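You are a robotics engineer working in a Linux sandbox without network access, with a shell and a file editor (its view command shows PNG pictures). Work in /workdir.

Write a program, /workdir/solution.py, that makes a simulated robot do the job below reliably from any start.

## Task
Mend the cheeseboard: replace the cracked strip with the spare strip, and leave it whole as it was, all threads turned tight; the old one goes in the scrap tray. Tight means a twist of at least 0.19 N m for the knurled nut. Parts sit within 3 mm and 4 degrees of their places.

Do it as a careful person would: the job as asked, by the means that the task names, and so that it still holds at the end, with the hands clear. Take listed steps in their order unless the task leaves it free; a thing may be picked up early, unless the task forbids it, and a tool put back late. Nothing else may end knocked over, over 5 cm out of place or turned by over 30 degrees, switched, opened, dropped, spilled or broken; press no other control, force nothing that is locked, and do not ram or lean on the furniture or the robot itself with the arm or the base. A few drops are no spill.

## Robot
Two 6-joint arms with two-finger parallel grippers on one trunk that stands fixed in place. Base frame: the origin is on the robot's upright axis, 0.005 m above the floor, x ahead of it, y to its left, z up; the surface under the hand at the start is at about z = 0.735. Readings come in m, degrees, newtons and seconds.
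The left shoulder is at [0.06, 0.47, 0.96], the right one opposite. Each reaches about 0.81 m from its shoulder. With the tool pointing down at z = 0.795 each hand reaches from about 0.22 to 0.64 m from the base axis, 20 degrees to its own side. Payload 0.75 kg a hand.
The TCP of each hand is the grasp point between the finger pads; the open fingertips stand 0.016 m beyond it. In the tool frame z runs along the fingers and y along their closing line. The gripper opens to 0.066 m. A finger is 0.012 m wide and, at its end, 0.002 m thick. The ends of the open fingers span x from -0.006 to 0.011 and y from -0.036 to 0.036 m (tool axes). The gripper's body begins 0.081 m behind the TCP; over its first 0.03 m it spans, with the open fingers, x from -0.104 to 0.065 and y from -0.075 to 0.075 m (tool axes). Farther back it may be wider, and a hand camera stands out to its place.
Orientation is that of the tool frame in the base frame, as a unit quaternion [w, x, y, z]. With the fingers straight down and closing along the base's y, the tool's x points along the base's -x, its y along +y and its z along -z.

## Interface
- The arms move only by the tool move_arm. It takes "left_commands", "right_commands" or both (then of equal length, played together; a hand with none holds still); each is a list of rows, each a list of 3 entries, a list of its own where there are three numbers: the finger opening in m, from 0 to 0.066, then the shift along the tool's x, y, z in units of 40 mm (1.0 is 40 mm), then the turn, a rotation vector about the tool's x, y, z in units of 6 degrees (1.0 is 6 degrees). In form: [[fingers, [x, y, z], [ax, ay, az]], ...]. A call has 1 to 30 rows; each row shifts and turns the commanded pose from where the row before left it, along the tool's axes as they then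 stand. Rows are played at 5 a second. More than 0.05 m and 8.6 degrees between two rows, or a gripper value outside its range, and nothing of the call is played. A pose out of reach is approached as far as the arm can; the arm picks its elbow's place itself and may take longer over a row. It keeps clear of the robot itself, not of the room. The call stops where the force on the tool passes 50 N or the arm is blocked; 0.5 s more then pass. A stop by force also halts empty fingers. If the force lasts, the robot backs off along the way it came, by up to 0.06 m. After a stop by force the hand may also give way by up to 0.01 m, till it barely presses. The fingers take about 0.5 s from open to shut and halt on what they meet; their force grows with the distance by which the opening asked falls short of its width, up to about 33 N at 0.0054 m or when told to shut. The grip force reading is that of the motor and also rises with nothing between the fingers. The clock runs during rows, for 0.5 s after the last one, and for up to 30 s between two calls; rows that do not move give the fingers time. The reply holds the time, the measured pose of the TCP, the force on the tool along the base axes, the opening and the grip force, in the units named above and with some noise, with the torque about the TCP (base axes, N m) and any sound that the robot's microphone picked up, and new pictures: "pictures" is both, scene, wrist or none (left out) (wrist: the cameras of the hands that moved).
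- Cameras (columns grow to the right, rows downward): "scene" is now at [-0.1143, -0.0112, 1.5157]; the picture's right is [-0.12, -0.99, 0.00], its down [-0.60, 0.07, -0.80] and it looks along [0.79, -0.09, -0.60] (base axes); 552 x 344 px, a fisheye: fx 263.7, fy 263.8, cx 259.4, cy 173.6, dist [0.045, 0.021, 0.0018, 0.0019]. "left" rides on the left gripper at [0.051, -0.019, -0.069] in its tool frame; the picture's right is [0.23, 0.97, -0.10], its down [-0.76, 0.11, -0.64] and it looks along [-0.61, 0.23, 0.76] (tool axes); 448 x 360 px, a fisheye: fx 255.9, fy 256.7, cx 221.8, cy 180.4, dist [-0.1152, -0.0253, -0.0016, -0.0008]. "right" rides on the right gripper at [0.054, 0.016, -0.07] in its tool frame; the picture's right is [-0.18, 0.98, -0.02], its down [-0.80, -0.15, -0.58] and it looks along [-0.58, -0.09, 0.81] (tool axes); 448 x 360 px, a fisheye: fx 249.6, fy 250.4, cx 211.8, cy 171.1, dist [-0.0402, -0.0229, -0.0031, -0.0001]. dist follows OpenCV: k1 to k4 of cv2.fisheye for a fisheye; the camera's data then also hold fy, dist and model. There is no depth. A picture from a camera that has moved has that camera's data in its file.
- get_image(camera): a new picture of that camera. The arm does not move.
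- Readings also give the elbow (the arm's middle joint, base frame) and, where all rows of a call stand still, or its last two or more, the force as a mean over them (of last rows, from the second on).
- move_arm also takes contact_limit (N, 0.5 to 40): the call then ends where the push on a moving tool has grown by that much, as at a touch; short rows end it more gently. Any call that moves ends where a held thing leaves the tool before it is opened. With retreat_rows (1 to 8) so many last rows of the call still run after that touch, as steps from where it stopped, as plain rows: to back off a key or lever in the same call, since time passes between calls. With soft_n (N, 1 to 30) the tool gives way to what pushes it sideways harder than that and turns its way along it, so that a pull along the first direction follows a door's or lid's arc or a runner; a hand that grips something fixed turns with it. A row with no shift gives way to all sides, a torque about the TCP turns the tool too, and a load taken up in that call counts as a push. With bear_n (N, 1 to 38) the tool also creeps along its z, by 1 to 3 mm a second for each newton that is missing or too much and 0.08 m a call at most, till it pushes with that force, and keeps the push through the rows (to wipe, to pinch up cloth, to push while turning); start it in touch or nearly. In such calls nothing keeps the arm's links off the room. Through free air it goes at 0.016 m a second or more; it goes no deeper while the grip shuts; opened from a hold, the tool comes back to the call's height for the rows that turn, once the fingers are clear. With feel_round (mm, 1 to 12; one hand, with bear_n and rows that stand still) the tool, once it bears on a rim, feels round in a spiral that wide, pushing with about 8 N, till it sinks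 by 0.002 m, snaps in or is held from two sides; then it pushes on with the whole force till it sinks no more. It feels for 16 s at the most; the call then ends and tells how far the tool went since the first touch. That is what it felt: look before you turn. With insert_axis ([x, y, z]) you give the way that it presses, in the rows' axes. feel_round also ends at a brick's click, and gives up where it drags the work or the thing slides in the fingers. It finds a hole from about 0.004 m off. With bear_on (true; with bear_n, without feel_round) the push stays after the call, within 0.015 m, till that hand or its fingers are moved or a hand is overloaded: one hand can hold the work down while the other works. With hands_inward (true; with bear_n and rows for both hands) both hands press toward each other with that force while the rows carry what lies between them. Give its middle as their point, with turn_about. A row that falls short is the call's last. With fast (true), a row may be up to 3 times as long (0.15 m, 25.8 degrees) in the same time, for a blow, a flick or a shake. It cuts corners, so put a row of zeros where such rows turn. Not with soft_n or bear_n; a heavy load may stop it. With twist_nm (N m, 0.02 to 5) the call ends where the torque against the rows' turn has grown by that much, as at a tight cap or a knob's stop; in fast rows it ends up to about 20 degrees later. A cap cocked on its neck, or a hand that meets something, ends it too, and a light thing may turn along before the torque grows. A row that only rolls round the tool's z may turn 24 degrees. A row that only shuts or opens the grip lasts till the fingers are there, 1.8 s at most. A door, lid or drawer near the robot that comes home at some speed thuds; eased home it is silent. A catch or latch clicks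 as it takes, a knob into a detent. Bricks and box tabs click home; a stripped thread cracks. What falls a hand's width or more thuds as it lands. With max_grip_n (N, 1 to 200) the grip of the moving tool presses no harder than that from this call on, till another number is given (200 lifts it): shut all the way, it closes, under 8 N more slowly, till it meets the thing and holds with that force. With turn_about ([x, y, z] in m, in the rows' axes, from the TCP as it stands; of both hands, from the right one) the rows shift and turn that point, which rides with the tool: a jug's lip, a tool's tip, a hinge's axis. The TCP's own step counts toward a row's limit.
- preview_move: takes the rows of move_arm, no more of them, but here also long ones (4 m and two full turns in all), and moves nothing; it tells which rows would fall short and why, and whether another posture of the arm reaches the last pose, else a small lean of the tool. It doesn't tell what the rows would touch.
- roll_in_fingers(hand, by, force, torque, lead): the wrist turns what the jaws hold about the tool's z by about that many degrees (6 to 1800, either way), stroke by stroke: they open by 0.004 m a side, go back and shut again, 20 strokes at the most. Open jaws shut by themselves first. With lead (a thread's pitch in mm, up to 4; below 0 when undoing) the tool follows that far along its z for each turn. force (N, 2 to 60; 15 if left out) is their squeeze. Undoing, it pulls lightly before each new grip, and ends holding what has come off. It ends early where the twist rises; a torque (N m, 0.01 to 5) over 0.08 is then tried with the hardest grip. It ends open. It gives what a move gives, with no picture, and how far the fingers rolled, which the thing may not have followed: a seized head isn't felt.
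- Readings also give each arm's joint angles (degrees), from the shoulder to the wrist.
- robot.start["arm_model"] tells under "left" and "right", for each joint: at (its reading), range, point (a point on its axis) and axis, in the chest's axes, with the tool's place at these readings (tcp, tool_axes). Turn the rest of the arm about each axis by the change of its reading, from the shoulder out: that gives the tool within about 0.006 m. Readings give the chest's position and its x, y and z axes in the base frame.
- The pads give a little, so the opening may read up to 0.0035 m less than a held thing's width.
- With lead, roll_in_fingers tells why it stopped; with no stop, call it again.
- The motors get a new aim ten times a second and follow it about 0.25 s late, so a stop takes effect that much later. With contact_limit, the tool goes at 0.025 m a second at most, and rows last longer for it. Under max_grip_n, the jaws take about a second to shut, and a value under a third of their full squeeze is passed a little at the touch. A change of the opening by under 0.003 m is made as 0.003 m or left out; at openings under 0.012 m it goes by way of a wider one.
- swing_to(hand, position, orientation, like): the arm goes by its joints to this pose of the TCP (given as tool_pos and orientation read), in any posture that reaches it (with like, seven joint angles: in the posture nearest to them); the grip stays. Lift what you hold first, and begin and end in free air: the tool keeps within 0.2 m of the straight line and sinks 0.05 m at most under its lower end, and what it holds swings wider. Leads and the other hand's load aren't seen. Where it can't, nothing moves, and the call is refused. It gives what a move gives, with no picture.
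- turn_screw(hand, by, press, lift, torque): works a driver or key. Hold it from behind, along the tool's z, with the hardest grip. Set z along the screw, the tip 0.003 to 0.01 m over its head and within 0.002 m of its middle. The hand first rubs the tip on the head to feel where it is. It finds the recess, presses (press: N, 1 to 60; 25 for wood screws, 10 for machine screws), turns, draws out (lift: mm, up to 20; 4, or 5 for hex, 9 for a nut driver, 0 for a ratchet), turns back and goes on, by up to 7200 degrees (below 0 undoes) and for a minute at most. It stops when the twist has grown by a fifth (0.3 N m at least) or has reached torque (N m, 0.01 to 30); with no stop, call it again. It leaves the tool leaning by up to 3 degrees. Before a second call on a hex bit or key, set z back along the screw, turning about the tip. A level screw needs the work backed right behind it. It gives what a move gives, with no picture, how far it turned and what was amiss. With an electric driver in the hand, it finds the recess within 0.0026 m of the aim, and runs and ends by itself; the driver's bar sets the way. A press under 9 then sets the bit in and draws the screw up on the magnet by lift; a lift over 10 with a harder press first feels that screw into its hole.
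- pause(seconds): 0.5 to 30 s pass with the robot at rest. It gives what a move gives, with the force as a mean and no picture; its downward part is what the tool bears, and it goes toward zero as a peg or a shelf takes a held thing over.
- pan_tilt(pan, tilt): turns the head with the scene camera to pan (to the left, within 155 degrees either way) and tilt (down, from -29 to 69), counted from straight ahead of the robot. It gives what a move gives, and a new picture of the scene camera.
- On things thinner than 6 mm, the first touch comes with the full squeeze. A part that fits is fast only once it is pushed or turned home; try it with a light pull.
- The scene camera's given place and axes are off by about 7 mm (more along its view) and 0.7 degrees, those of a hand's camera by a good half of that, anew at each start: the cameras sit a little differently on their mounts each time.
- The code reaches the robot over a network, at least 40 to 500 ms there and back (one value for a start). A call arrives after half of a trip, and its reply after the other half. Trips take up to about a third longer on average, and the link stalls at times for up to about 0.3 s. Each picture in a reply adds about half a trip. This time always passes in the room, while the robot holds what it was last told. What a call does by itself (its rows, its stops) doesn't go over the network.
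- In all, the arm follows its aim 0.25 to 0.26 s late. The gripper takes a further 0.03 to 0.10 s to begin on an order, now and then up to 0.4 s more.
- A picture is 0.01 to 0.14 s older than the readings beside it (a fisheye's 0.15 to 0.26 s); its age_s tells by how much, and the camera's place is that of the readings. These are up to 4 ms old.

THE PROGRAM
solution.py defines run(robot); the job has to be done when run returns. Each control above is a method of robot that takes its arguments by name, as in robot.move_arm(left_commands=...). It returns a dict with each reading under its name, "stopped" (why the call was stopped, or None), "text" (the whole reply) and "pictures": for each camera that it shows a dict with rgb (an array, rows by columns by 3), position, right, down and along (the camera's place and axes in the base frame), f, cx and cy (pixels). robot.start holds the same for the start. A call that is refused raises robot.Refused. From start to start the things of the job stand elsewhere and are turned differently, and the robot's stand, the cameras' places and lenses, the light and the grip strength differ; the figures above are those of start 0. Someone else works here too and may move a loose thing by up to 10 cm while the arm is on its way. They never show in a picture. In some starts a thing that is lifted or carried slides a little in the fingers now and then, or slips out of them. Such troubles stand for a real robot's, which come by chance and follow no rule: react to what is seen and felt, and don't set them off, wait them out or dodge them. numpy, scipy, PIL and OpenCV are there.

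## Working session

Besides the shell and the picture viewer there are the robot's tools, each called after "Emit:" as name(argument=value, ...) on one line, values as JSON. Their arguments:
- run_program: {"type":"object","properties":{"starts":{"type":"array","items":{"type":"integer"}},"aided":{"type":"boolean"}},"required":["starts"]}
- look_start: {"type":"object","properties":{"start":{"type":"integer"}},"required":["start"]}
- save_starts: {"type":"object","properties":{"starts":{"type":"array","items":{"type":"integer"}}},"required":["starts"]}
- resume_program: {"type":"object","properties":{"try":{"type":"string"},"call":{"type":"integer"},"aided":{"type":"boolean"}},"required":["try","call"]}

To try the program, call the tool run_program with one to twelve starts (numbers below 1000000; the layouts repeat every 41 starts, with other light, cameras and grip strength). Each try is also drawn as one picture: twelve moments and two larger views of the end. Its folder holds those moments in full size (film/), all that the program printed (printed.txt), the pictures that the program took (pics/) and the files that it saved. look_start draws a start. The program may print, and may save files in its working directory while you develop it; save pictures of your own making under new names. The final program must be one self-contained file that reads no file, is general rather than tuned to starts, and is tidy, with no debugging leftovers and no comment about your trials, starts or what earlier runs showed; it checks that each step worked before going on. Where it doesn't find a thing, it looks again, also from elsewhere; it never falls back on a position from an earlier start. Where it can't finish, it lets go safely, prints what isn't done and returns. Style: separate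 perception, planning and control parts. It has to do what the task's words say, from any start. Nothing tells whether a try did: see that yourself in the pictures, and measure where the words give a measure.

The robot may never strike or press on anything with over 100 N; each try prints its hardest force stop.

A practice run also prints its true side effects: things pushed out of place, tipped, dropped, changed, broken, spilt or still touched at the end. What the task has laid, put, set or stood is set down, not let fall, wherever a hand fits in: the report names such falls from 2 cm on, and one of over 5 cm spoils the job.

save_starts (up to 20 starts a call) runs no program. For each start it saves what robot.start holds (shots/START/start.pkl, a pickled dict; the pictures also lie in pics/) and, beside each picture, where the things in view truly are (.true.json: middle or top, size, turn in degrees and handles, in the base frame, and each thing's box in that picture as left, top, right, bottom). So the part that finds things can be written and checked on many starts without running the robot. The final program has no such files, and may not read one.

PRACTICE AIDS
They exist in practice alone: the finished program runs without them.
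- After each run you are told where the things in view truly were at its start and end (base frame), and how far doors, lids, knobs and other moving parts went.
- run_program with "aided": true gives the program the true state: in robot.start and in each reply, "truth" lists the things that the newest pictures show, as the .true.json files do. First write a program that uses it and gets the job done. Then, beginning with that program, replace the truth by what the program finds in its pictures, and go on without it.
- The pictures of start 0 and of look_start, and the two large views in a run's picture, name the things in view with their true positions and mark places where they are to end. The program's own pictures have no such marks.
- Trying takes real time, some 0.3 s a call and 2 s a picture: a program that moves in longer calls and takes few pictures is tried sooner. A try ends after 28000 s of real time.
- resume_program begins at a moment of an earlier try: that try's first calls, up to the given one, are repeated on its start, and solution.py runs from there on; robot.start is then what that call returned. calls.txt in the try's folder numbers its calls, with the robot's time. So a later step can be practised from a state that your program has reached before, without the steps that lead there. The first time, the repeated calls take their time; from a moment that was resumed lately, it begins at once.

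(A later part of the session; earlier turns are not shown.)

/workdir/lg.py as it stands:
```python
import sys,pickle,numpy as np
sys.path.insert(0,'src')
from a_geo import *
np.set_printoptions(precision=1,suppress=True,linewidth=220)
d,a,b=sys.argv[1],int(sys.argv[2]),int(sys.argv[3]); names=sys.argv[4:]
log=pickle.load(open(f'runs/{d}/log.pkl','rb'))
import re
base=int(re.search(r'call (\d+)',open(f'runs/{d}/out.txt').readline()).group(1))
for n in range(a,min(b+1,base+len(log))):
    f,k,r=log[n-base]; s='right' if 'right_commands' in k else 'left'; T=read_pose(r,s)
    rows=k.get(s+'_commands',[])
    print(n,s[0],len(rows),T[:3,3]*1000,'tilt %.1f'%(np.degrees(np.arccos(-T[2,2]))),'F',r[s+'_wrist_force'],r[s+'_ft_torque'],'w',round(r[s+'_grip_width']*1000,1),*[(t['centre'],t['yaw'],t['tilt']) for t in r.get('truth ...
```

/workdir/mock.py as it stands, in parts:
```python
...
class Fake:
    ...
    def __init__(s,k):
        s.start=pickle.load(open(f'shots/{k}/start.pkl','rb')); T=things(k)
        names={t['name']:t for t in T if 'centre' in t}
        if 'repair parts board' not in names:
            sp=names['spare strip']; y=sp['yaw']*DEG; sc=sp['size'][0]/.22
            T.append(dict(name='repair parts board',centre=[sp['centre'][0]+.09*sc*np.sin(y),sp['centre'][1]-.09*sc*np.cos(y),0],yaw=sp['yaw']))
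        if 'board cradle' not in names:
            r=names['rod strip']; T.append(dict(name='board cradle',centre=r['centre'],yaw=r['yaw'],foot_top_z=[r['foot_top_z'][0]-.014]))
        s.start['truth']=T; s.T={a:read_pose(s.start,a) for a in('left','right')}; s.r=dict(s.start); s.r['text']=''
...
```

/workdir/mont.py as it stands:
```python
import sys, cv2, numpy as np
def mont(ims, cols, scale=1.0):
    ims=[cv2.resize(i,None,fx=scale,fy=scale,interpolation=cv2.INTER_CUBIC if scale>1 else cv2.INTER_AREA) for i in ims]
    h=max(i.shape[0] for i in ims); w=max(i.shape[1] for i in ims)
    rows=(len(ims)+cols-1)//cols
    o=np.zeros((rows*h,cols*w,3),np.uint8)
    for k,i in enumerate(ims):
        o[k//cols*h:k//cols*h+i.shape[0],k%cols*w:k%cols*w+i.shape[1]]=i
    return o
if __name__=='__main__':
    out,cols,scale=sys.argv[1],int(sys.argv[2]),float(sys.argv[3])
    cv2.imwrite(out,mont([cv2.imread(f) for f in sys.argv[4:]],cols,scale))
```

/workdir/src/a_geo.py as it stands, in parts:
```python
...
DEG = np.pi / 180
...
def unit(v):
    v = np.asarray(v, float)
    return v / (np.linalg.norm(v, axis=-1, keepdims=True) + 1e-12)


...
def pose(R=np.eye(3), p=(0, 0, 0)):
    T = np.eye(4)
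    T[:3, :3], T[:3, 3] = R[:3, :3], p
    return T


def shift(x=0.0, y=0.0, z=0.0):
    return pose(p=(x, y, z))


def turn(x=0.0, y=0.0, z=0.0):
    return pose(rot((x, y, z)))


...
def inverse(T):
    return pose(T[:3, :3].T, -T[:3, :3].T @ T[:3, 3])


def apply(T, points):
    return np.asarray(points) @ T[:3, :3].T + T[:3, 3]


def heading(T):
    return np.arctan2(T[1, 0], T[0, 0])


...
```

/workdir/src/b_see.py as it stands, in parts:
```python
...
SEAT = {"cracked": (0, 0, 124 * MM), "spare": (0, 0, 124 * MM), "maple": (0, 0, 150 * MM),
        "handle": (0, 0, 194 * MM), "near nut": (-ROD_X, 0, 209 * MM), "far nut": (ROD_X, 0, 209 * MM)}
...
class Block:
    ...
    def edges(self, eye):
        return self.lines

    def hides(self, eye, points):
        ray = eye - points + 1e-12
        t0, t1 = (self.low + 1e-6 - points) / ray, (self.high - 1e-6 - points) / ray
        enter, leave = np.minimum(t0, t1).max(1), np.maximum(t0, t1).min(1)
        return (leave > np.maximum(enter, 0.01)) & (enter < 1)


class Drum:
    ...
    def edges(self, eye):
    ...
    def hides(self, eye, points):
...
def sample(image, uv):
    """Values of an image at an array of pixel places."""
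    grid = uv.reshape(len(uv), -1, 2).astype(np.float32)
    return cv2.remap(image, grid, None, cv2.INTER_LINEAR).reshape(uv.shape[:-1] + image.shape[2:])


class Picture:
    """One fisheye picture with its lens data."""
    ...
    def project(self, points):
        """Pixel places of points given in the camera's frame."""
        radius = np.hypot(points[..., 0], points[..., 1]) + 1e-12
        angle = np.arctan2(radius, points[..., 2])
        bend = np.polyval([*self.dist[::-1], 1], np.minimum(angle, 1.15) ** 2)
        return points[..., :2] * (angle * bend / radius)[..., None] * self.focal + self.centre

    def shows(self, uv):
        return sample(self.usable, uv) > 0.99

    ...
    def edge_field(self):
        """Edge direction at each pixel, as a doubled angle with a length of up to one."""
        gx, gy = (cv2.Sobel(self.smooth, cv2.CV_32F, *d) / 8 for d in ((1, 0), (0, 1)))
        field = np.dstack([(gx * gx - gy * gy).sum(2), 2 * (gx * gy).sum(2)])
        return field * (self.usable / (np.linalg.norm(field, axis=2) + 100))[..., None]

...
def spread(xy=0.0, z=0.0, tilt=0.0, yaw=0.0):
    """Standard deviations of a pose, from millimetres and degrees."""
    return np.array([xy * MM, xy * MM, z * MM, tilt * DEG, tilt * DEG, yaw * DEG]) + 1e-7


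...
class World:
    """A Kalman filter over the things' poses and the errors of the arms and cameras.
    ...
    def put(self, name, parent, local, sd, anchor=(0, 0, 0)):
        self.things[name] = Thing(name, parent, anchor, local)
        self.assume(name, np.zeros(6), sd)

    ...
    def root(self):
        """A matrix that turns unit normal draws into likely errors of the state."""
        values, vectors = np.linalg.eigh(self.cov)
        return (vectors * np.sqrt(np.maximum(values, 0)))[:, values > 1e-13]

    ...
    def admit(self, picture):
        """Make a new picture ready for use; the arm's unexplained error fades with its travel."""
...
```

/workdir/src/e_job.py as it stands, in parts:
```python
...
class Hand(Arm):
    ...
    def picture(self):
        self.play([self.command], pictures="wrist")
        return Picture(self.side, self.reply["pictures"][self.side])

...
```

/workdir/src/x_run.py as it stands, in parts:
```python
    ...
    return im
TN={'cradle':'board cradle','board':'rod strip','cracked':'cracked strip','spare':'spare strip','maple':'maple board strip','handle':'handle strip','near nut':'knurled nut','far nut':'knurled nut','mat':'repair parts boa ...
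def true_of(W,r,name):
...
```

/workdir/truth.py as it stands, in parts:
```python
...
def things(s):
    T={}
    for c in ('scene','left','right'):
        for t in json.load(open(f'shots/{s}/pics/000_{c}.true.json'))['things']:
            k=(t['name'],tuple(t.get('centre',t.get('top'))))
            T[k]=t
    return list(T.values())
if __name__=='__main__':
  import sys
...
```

```bash
cd /workdir && cat > v/s1.py <<'E'
import sys; sys.path.insert(0,'src'); sys.path.insert(0,'.')
from x_run import *
from truth import things
def riders(W,name):
    return [name]+[r for n,t in W.things.items() if t.parent==name for r in riders(W,n)]
def search(W,picture,name,rests,low,high,blur=1.5):
    lens=W.pose(picture.camera+' lens'); back=inverse(lens)
    field=cv2.GaussianBlur(picture.edge_field(),(0,0),blur)*blur
    sized=np.diag([W.scale]*3+[1]); root=inverse(W.pose(name))
    solids=[(root@W.pose(n)@sized,s) for n in riders(W,name) for s in W.things[n].solids]
    solids=[(T,np.linalg.inv(T),s) for T,s in solids]
    out=[]; tile=.16
    for x in np.arange(low[0],high[0],tile):
      for y in np.arange(low[1],high[1],tile):
        for rest in rests:
            P=shift(x+tile/2,y+tile/2)@rest; eye=apply(np.linalg.inv(P),lens[:3,3])
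            rows=np.vstack([np.hstack([apply(T,e[:,:3]),e[:,3:]@T[:3,:3].T]) for T,B,s in solids for e in [s.edges(apply(B,eye))]])
            rows=rows[::max(1,len(rows)//400)]
            for T,B,s in solids: rows=rows[~s.hides(apply(B,eye),apply(B,rows[:,:3]))]
            pts=apply(back@P,rows[:,:3]); ways=rows[:,3:]@(back@P)[:3,:3].T
            a=unit(picture.project(pts+1e-4*ways)-picture.project(pts))
            want=-np.c_[a[:,0]**2-a[:,1]**2,2*a[:,0]*a[:,1]]
            wt=1/(np.maximum(want@want.T,0).mean(1)+.15); wt/=wt.sum()
            step=np.linalg.norm(eye)/picture.focal[0]*blur*1.3
            g=np.arange(-tile/2,tile/2,step); off=np.array([(i,j,0) for i in g for j in g])
            uv=picture.project((pts[None]+(off@back[:3,:3].T)[:,None]))
            sc=sample(field,uv).reshape(len(off),-1)@(want*wt[:,None]).ravel()
            k=sc.argmax(); out.append((sc[k],shift(*off[k])@P))
    return sorted(out,key=lambda e:-e[0])
def load(k):
    if k[0]=='r':
        log=pickle.load(open(f'runs/017_start{k[1:]}/log.pkl','rb')); st=log[0][2]
        return st,Picture('scene',log[1][2]['pictures']['scene']),{t['name']:t for t in st['truth']+log[1][2]['truth'] if 'centre' in t}
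    st=pickle.load(open(f'shots/{k}/start.pkl','rb'))
    return st,Picture('scene',st['pictures']['scene']),{t['name']:t for t in things(k) if 'centre' in t}
if __name__=='__main__':
  for k in sys.argv[1:]:
    st,p,tr=load(k); W=World(st); W.admit(p)
    for n in('cradle','mat','tray','spare'): W.put(n,'bench',np.eye(4),spread(3))
    W.put('board','cradle',np.eye(4),spread(.3,.2,.05,.1))
    for n in('cracked','maple','handle','near nut','far nut'): W.put(n,'board',np.eye(4),spread(.2),SEAT[n])
    res=[]
    for n in('cradle','mat','tray','spare'):
        t0=time.time()
        if TN[n] not in tr: continue
        yaws=range(-105,-74,3) if n!='tray' else range(-140,-39,4)
        rests=[shift(z=.74+.049*(n=='spare'))@turn(z=y*DEG)@np.diag([s,s,s,1]) for y in yaws for s in([.95,1,1.05] if n=='cradle' else [tr['handle strip']['size'][0]/.22])]
        o=search(W,p,n,rests,(.22,-.48),(.69,.63))
        d=[np.linalg.norm(P[:2,3]-tr[TN[n]]['centre'][:2]) for s,P in o]
        good=[(s,e,P) for (s,P),e in zip(o,d) if e<.04][:1]; bad=[(s,e) for (s,P),e in zip(o,d) if e>=.04][0]
        res.append(f'{n} '+(f'{good[0][0]:.2f}/{good[0][1]*1000:.0f}/{heading(good[0][2])/DEG-tr[TN[n]]["yaw"]:.0f}' if good else '-')+f' x{bad[0]:.2f}/{bad[1]*1000:.0f}'+('!!' if not good or good[0][0]<bad[0] else '')+f' {time.time()-t0:.0f}s')
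    print(k,' | '.join(res),flush=True)
E
export OMP_NUM_THREADS=1; (python3 v/s1.py r1 r2 r3 r4 > v/o1.txt 2>&1 & python3 v/s1.py r5 r6 r8 r9 >v/o2.txt 2>&1; wait); cat v/o1.txt v/o2.txt
```

```text
r1 cradle 0.59/7/-1 x0.38/116 11s | mat 0.56/11/-4 x0.69/601!! 2s | tray 0.95/36/1 x0.67/290 2s | spare 0.60/12/2 x0.55/382 3s
r2 cradle 0.53/12/-3 x0.39/336 8s | mat 0.69/13/0 x0.68/294 1s | tray 1.04/11/-3 x0.73/362 1s | spare 0.59/14/3 x0.49/319 2s
r3 cradle 0.54/8/0 x0.33/42 7s | mat 0.65/15/3 x0.59/285 2s | tray 1.01/18/-1 x0.55/46 3s | spare 0.61/7/3 x0.45/279 3s
r4 cradle 0.52/18/0 x0.36/304 8s | mat 0.73/12/0 x0.69/302 2s | tray 1.00/22/-1 x0.68/316 1s | spare 0.56/20/0 x0.44/602 3s
r5 cradle 0.57/8/-2 x0.38/43 10s | mat 0.76/7/1 x0.64/44 2s | tray 1.03/12/-1 x0.65/325 2s | spare 0.50/9/1 x0.50/303 3s
r6 cradle 0.53/9/-1 x0.39/296 8s | mat 0.74/11/-1 x0.61/277 1s | tray 1.00/8/-2 x0.64/365 1s | spare 0.52/5/2 x0.45/600 2s
r8 cradle 0.57/9/1 x0.46/40 7s | mat 0.69/14/1 x0.71/279!! 2s | tray 1.02/18/-3 x0.76/43 2s | spare 0.58/20/1 x0.53/302 3s
r9 cradle 0.53/17/1 x0.37/303 9s | mat 0.40/39/1 x0.53/625!! 2s | tray 1.08/14/2 x0.58/357 1s | spare 0.50/21/1 x0.45/599 3s
```

```bash
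cd /workdir && cat > v/s2.py <<'E'
import sys; sys.path.insert(0,'v')
from s1 import *
R={}
for k in range(40):
  st=pickle.load(open(f'shots/{k}/start.pkl','rb')); T=things(k); tr={t['name']:t for t in T if 'centre' in t}
  for cam in('scene','left'):
    p=Picture(cam,st['pictures'][cam])
    for tag,n,off in(('tray','tray',(0,0,-.015)),('mat','mat',(0,.0,0)),('cradle','cradle',(0,-.045,-.005)),('spare','spare',(0,-.01,0)),('sparetop','spare',(0,0,.02)),('handle','handle',(0.05,-.01,0)),('table','cradle',(0,-.1,-.016)),('nut','near nut',(0.006,0,.006))):
        if TN[n] not in tr: continue
        t=tr[TN[n]]; P=apply(inverse(p.stated)@shift(*t['centre'])@turn(z=t['yaw']*DEG),[off]); uv=p.project(P)
        if not p.shows(uv)[0]: continue
        r,g,b=sample(p.smooth,uv)[0]+1; R.setdefault((tag,cam),[]).append(((r-g)/(r+g),(r-b)/(r+b),max(r,g,b)))
for k,v in sorted(R.items()):
    v=np.array(v); print(k,len(v),*[np.percentile(v[:,i],[0,8,25,50,75,92,100]) for i in range(2)],np.percentile(v[:,2],[8,50,92]).round())
E
python3 v/s2.py
```

```text
('cradle', 'left') 39 [-0.1  -0.07 -0.05 -0.01  0.03  0.14  0.18] [-0.16 -0.13 -0.08 -0.04  0.12  0.38  0.43] [ 63.  83. 114.]
('cradle', 'scene') 39 [-0.1  -0.06 -0.04 -0.03 -0.01  0.06  0.09] [-0.16 -0.12 -0.09 -0.06 -0.03  0.17  0.22] [ 70.  83. 109.]
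('handle', 'left') 37 [-0.02  0.05  0.08  0.14  0.18  0.25  0.48] [0.05 0.14 0.2  0.27 0.36 0.54 0.74] [ 25.  42. 132.]
('handle', 'scene') 40 [0.12 0.13 0.16 0.18 0.21 0.25 0.31] [0.24 0.29 0.34 0.38 0.44 0.48 0.49] [52. 64. 92.]
('mat', 'left') 33 [-0.07 -0.06 -0.04 -0.01  0.    0.03  0.05] [-0.06 -0.01  0.01  0.04  0.06  0.1   0.13] [145. 164. 197.]
('mat', 'scene') 33 [-0.07 -0.06 -0.04 -0.03 -0.01  0.    0.02] [-0.04 -0.02  0.01  0.03  0.06  0.07  0.12] [162. 182. 205.]
('nut', 'left') 37 [-0.01  0.02  0.05  0.09  0.13  0.23  0.24] [0.01 0.13 0.17 0.21 0.27 0.46 0.64] [ 29.  45. 231.]
('nut', 'scene') 40 [0.01 0.06 0.09 0.14 0.16 0.19 0.22] [0.05 0.19 0.28 0.4  0.48 0.57 0.58] [ 79. 144. 185.]
('spare', 'left') 40 [-0.04 -0.02  0.02  0.12  0.19  0.24  0.24] [-0.    0.04  0.09  0.23  0.35  0.49  0.55] [ 45. 124. 182.]
('spare', 'scene') 40 [-0.01  0.07  0.12  0.18  0.21  0.24  0.33] [0.05 0.21 0.29 0.4  0.46 0.55 0.63] [ 72.  98. 157.]
('sparetop', 'left') 40 [-0.05 -0.01  0.05  0.09  0.17  0.21  0.23] [0.02 0.07 0.14 0.19 0.37 0.44 0.47] [ 43. 115. 190.]
('sparetop', 'scene') 40 [0.01 0.09 0.13 0.17 0.2  0.23 0.29] [0.17 0.22 0.29 0.33 0.38 0.45 0.54] [106. 175. 213.]
('table', 'left') 34 [0.01 0.04 0.06 0.08 0.1  0.14 0.18] [0.15 0.18 0.19 0.24 0.31 0.36 0.49] [172. 192. 204.]
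('table', 'scene') 39 [0.   0.04 0.06 0.08 0.11 0.13 0.17] [0.16 0.18 0.2  0.23 0.29 0.36 0.47] [182. 207. 238.]
('tray', 'left') 31 [0.   0.43 0.46 0.51 0.53 0.58 0.65] [0.22 0.4  0.44 0.57 0.62 0.7  0.75] [171. 206. 231.]
('tray', 'scene') 40 [0.32 0.36 0.4  0.46 0.49 0.53 0.55] [0.31 0.36 0.41 0.45 0.54 0.62 0.69] [211. 234. 263.]
```

```bash
cd /workdir; python3 lg.py 017_start9 302 316 spare cradle; awk '$1>=300 && $1<=316 {p=1} $1>316 && $1+0==$1 {p=0} p' runs/017_start9/out.txt | cut -c1-260; python3 mont.py v/a.png 2 0.7 runs/017_start9/o304.jpg runs/017_start9/o306.jpg runs/017_start1/o288.jpg runs/017_start1/o296.jpg
```

```text
302 l 1 [371.3  91.5 994.4] tilt 20.5 F [1.9, -0.3, 1.9] [0.18, 0.12, -0.05] w 21.8 ([0.372, 0.089, 0.972], -88.0, 0) ([0.372, 0.09, 0.76], -88.0, 0)
303 l 5 [371.9  91.7 987.9] tilt 20.5 F [0.6, -0.6, 2.0] [0.22, 0.12, -0.03] w 21.8
304 l 1 [371.7  92.2 986.7] tilt 20.4 F [0.5, -0.6, 2.5] [0.18, 0.12, -0.05] w 21.8 ([0.372, 0.09, 0.965], -88.0, 0) ([0.372, 0.09, 0.76], -88.0, 0)
305 l 28 [376.9  88.1 897.3] tilt 22.1 F [-5.1, 11.3, 24.1] [0.2, 0.58, -0.15] w 22.1
306 l 1 [377.   88.1 897.1] tilt 22.1 F [-4.5, 10.7, 21.3] [0.16, 0.53, -0.11] w 22.1 ([0.377, 0.087, 0.877], -88.0, 2) ([0.373, 0.087, 0.76], -88.0, 0)
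307 l 7 [380.9  80.8 895.3] tilt 24.4 F [-5.9, 11.5, 24.3] [0.19, 0.59, -0.17] w 22.1
308 l 1 [380.8  80.6 894.6] tilt 24.6 F [-5.1, 10.7, 24.9] [0.15, 0.6, -0.16] w 22.1
309 l 1 [380.8  80.6 894.4] tilt 24.6 F [-5.0, 9.8, 22.6] [0.02, 0.47, -0.16] w 22.1
310 l 1 [379.5  81.4 894.3] tilt 24.3 F [-2.7, 1.7, -1.7] [-0.08, -0.13, 0.05] w 39.9
311 l 19 [ 372.8   90.2 1017.6] tilt 27.3 F [1.5, -0.5, -4.2] [-0.13, -0.13, 0.01] w 39.9
312 l 1 [ 372.8   90.2 1017.6] tilt 27.3 F [0.0, -0.4, -4.5] [-0.15, -0.17, 0.06] w 39.9 ([0.377, 0.08, 0.849], -88.0, 0) ([0.377, 0.08, 0.76], -88.0, 0)
313 l 25 [281.9 334.9 836. ] tilt 23.4 F [1.8, -0.9, 3.3] [-0.04, 0.19, -0.09] w 39.9
314 l 1 [281.8 335.2 835.5] tilt 23.4 F [0.7, -0.1, 3.8] [-0.05, 0.19, -0.1] w 39.9 ([0.377, 0.08, 0.849], -88.0, 0) ([0.377, 0.08, 0.76], -88.0, 0)
315 l 3 [282.4 337.4 807.6] tilt 21.6 F [-2.9, 1.6, 3.2] [-0.04, 0.19, -0.1] w 39.9
316 l 1 [282.4 337.5 807.5] tilt 21.6 F [-4.5, 2.1, 2.9] [-0.07, 0.18, -0.1] w 39.9 ([0.377, 0.08, 0.849], -88.0, 0) ([0.377, 0.08, 0.76], -88.0, 0)
300 t 803 look cradle:45/0.89 mat:10/0.90 tray:1/0.00 spare:50/0.84 maple:109/0.94 far nu:46/0.52 | hold [ 0.8  -0.06 15.53 -0.31 19.35 -0.14]
      truth spare d[-0.  2. -2.] tilt1 yaw-88.0 near nut d[ 4.  4. -2.] tilt0 yaw113.0
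300 aim [ 1.01 -1.67  0.19  1.   -1.67  0.23] | F [0.1, -0.3, 1.7] [0.2, 0.1, -0.06] w 21.80
302 t 807 look cradle:44/0.95 mat:10/0.80 spare:70/0.93 maple:110/0.90 far nu:46/0.70 | hold [ 0.88 -0.05 15.56 -0.38 19.33 -0.14]
      truth spare d[-0.  2. -3.] tilt0 yaw-88.0 near nut d[ 4.  4. -2.] tilt0 yaw113.0
302 aim [ 0.28  0.22 -1.13  0.27  0.22 -1.21] | F [1.9, -0.3, 1.9] [0.18, 0.12, -0.05] w 21.80
304 t 811 look cradle:41/0.98 mat:10/1.00 spare:53/0.91 maple:133/0.88 far nu:47/0.72 | hold [ 0.95 -0.06 15.51 -0.31 19.2  -0.11]
      truth spare d[ 0.  2. -3.] tilt0 yaw-88.0 near nut d[ 4.  4. -2.] tilt0 yaw113.0
304 depths [6.01 5.77] | F [0.5, -0.6, 2.5] [0.18, 0.12, -0.05] w 21.80
306 t 819 look cradle:60/0.87 mat:15/0.67 spare:77/0.60 board:19/0.37 maple:172/0.95 handle:37/0.19 far nu:10/1.00 | hold [ 1.14 -0.06 16.24 -0.02 21.08 -0.43]
      truth spare d[-0.  1. -4.] tilt2 yaw-88.0 near nut d[ 4.  4. -2.] tilt0 yaw113.0
   TEXT 310 ["left hand out of reach, approached as far as the arm can: row 1 (row 1: the arm can't take that pose from this posture; short by 0.0 m and 3.0 degrees)"]
312 t 832 look cradle:115/0.49 mat:69/0.64 tray:12/0.33 spare:42/0.45 board:88/0.48 cracke:13/0.08 maple:115/0.97 handle:140/0.99 near n:25/0.44 far nu:37/0.65 
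      truth spare d[-8. 10. -3.] tilt0 yaw-88.0 near nut d[ 4.  4. -2.] tilt0 yaw113.0
=== step 14 fetch maple call 312 t 831.80
314 t 839 look mat:49/0.57 maple:131/0.85 handle:65/0.92 near n:35/0.40 far nu:50/0.94 
      truth spare d[-8. 10. -3.] tilt0 yaw-88.0 near nut d[ 4.  4. -3.] tilt0 yaw113.0
316 t 842 look mat:36/0.61 maple:118/0.88 handle:53/0.91 near n:31/0.55 far nu:52/0.81 
      truth spare d[-8. 10. -3.] tilt0 yaw-88.0 near nut d[ 4.  4. -3.] tilt0 yaw113.0
```

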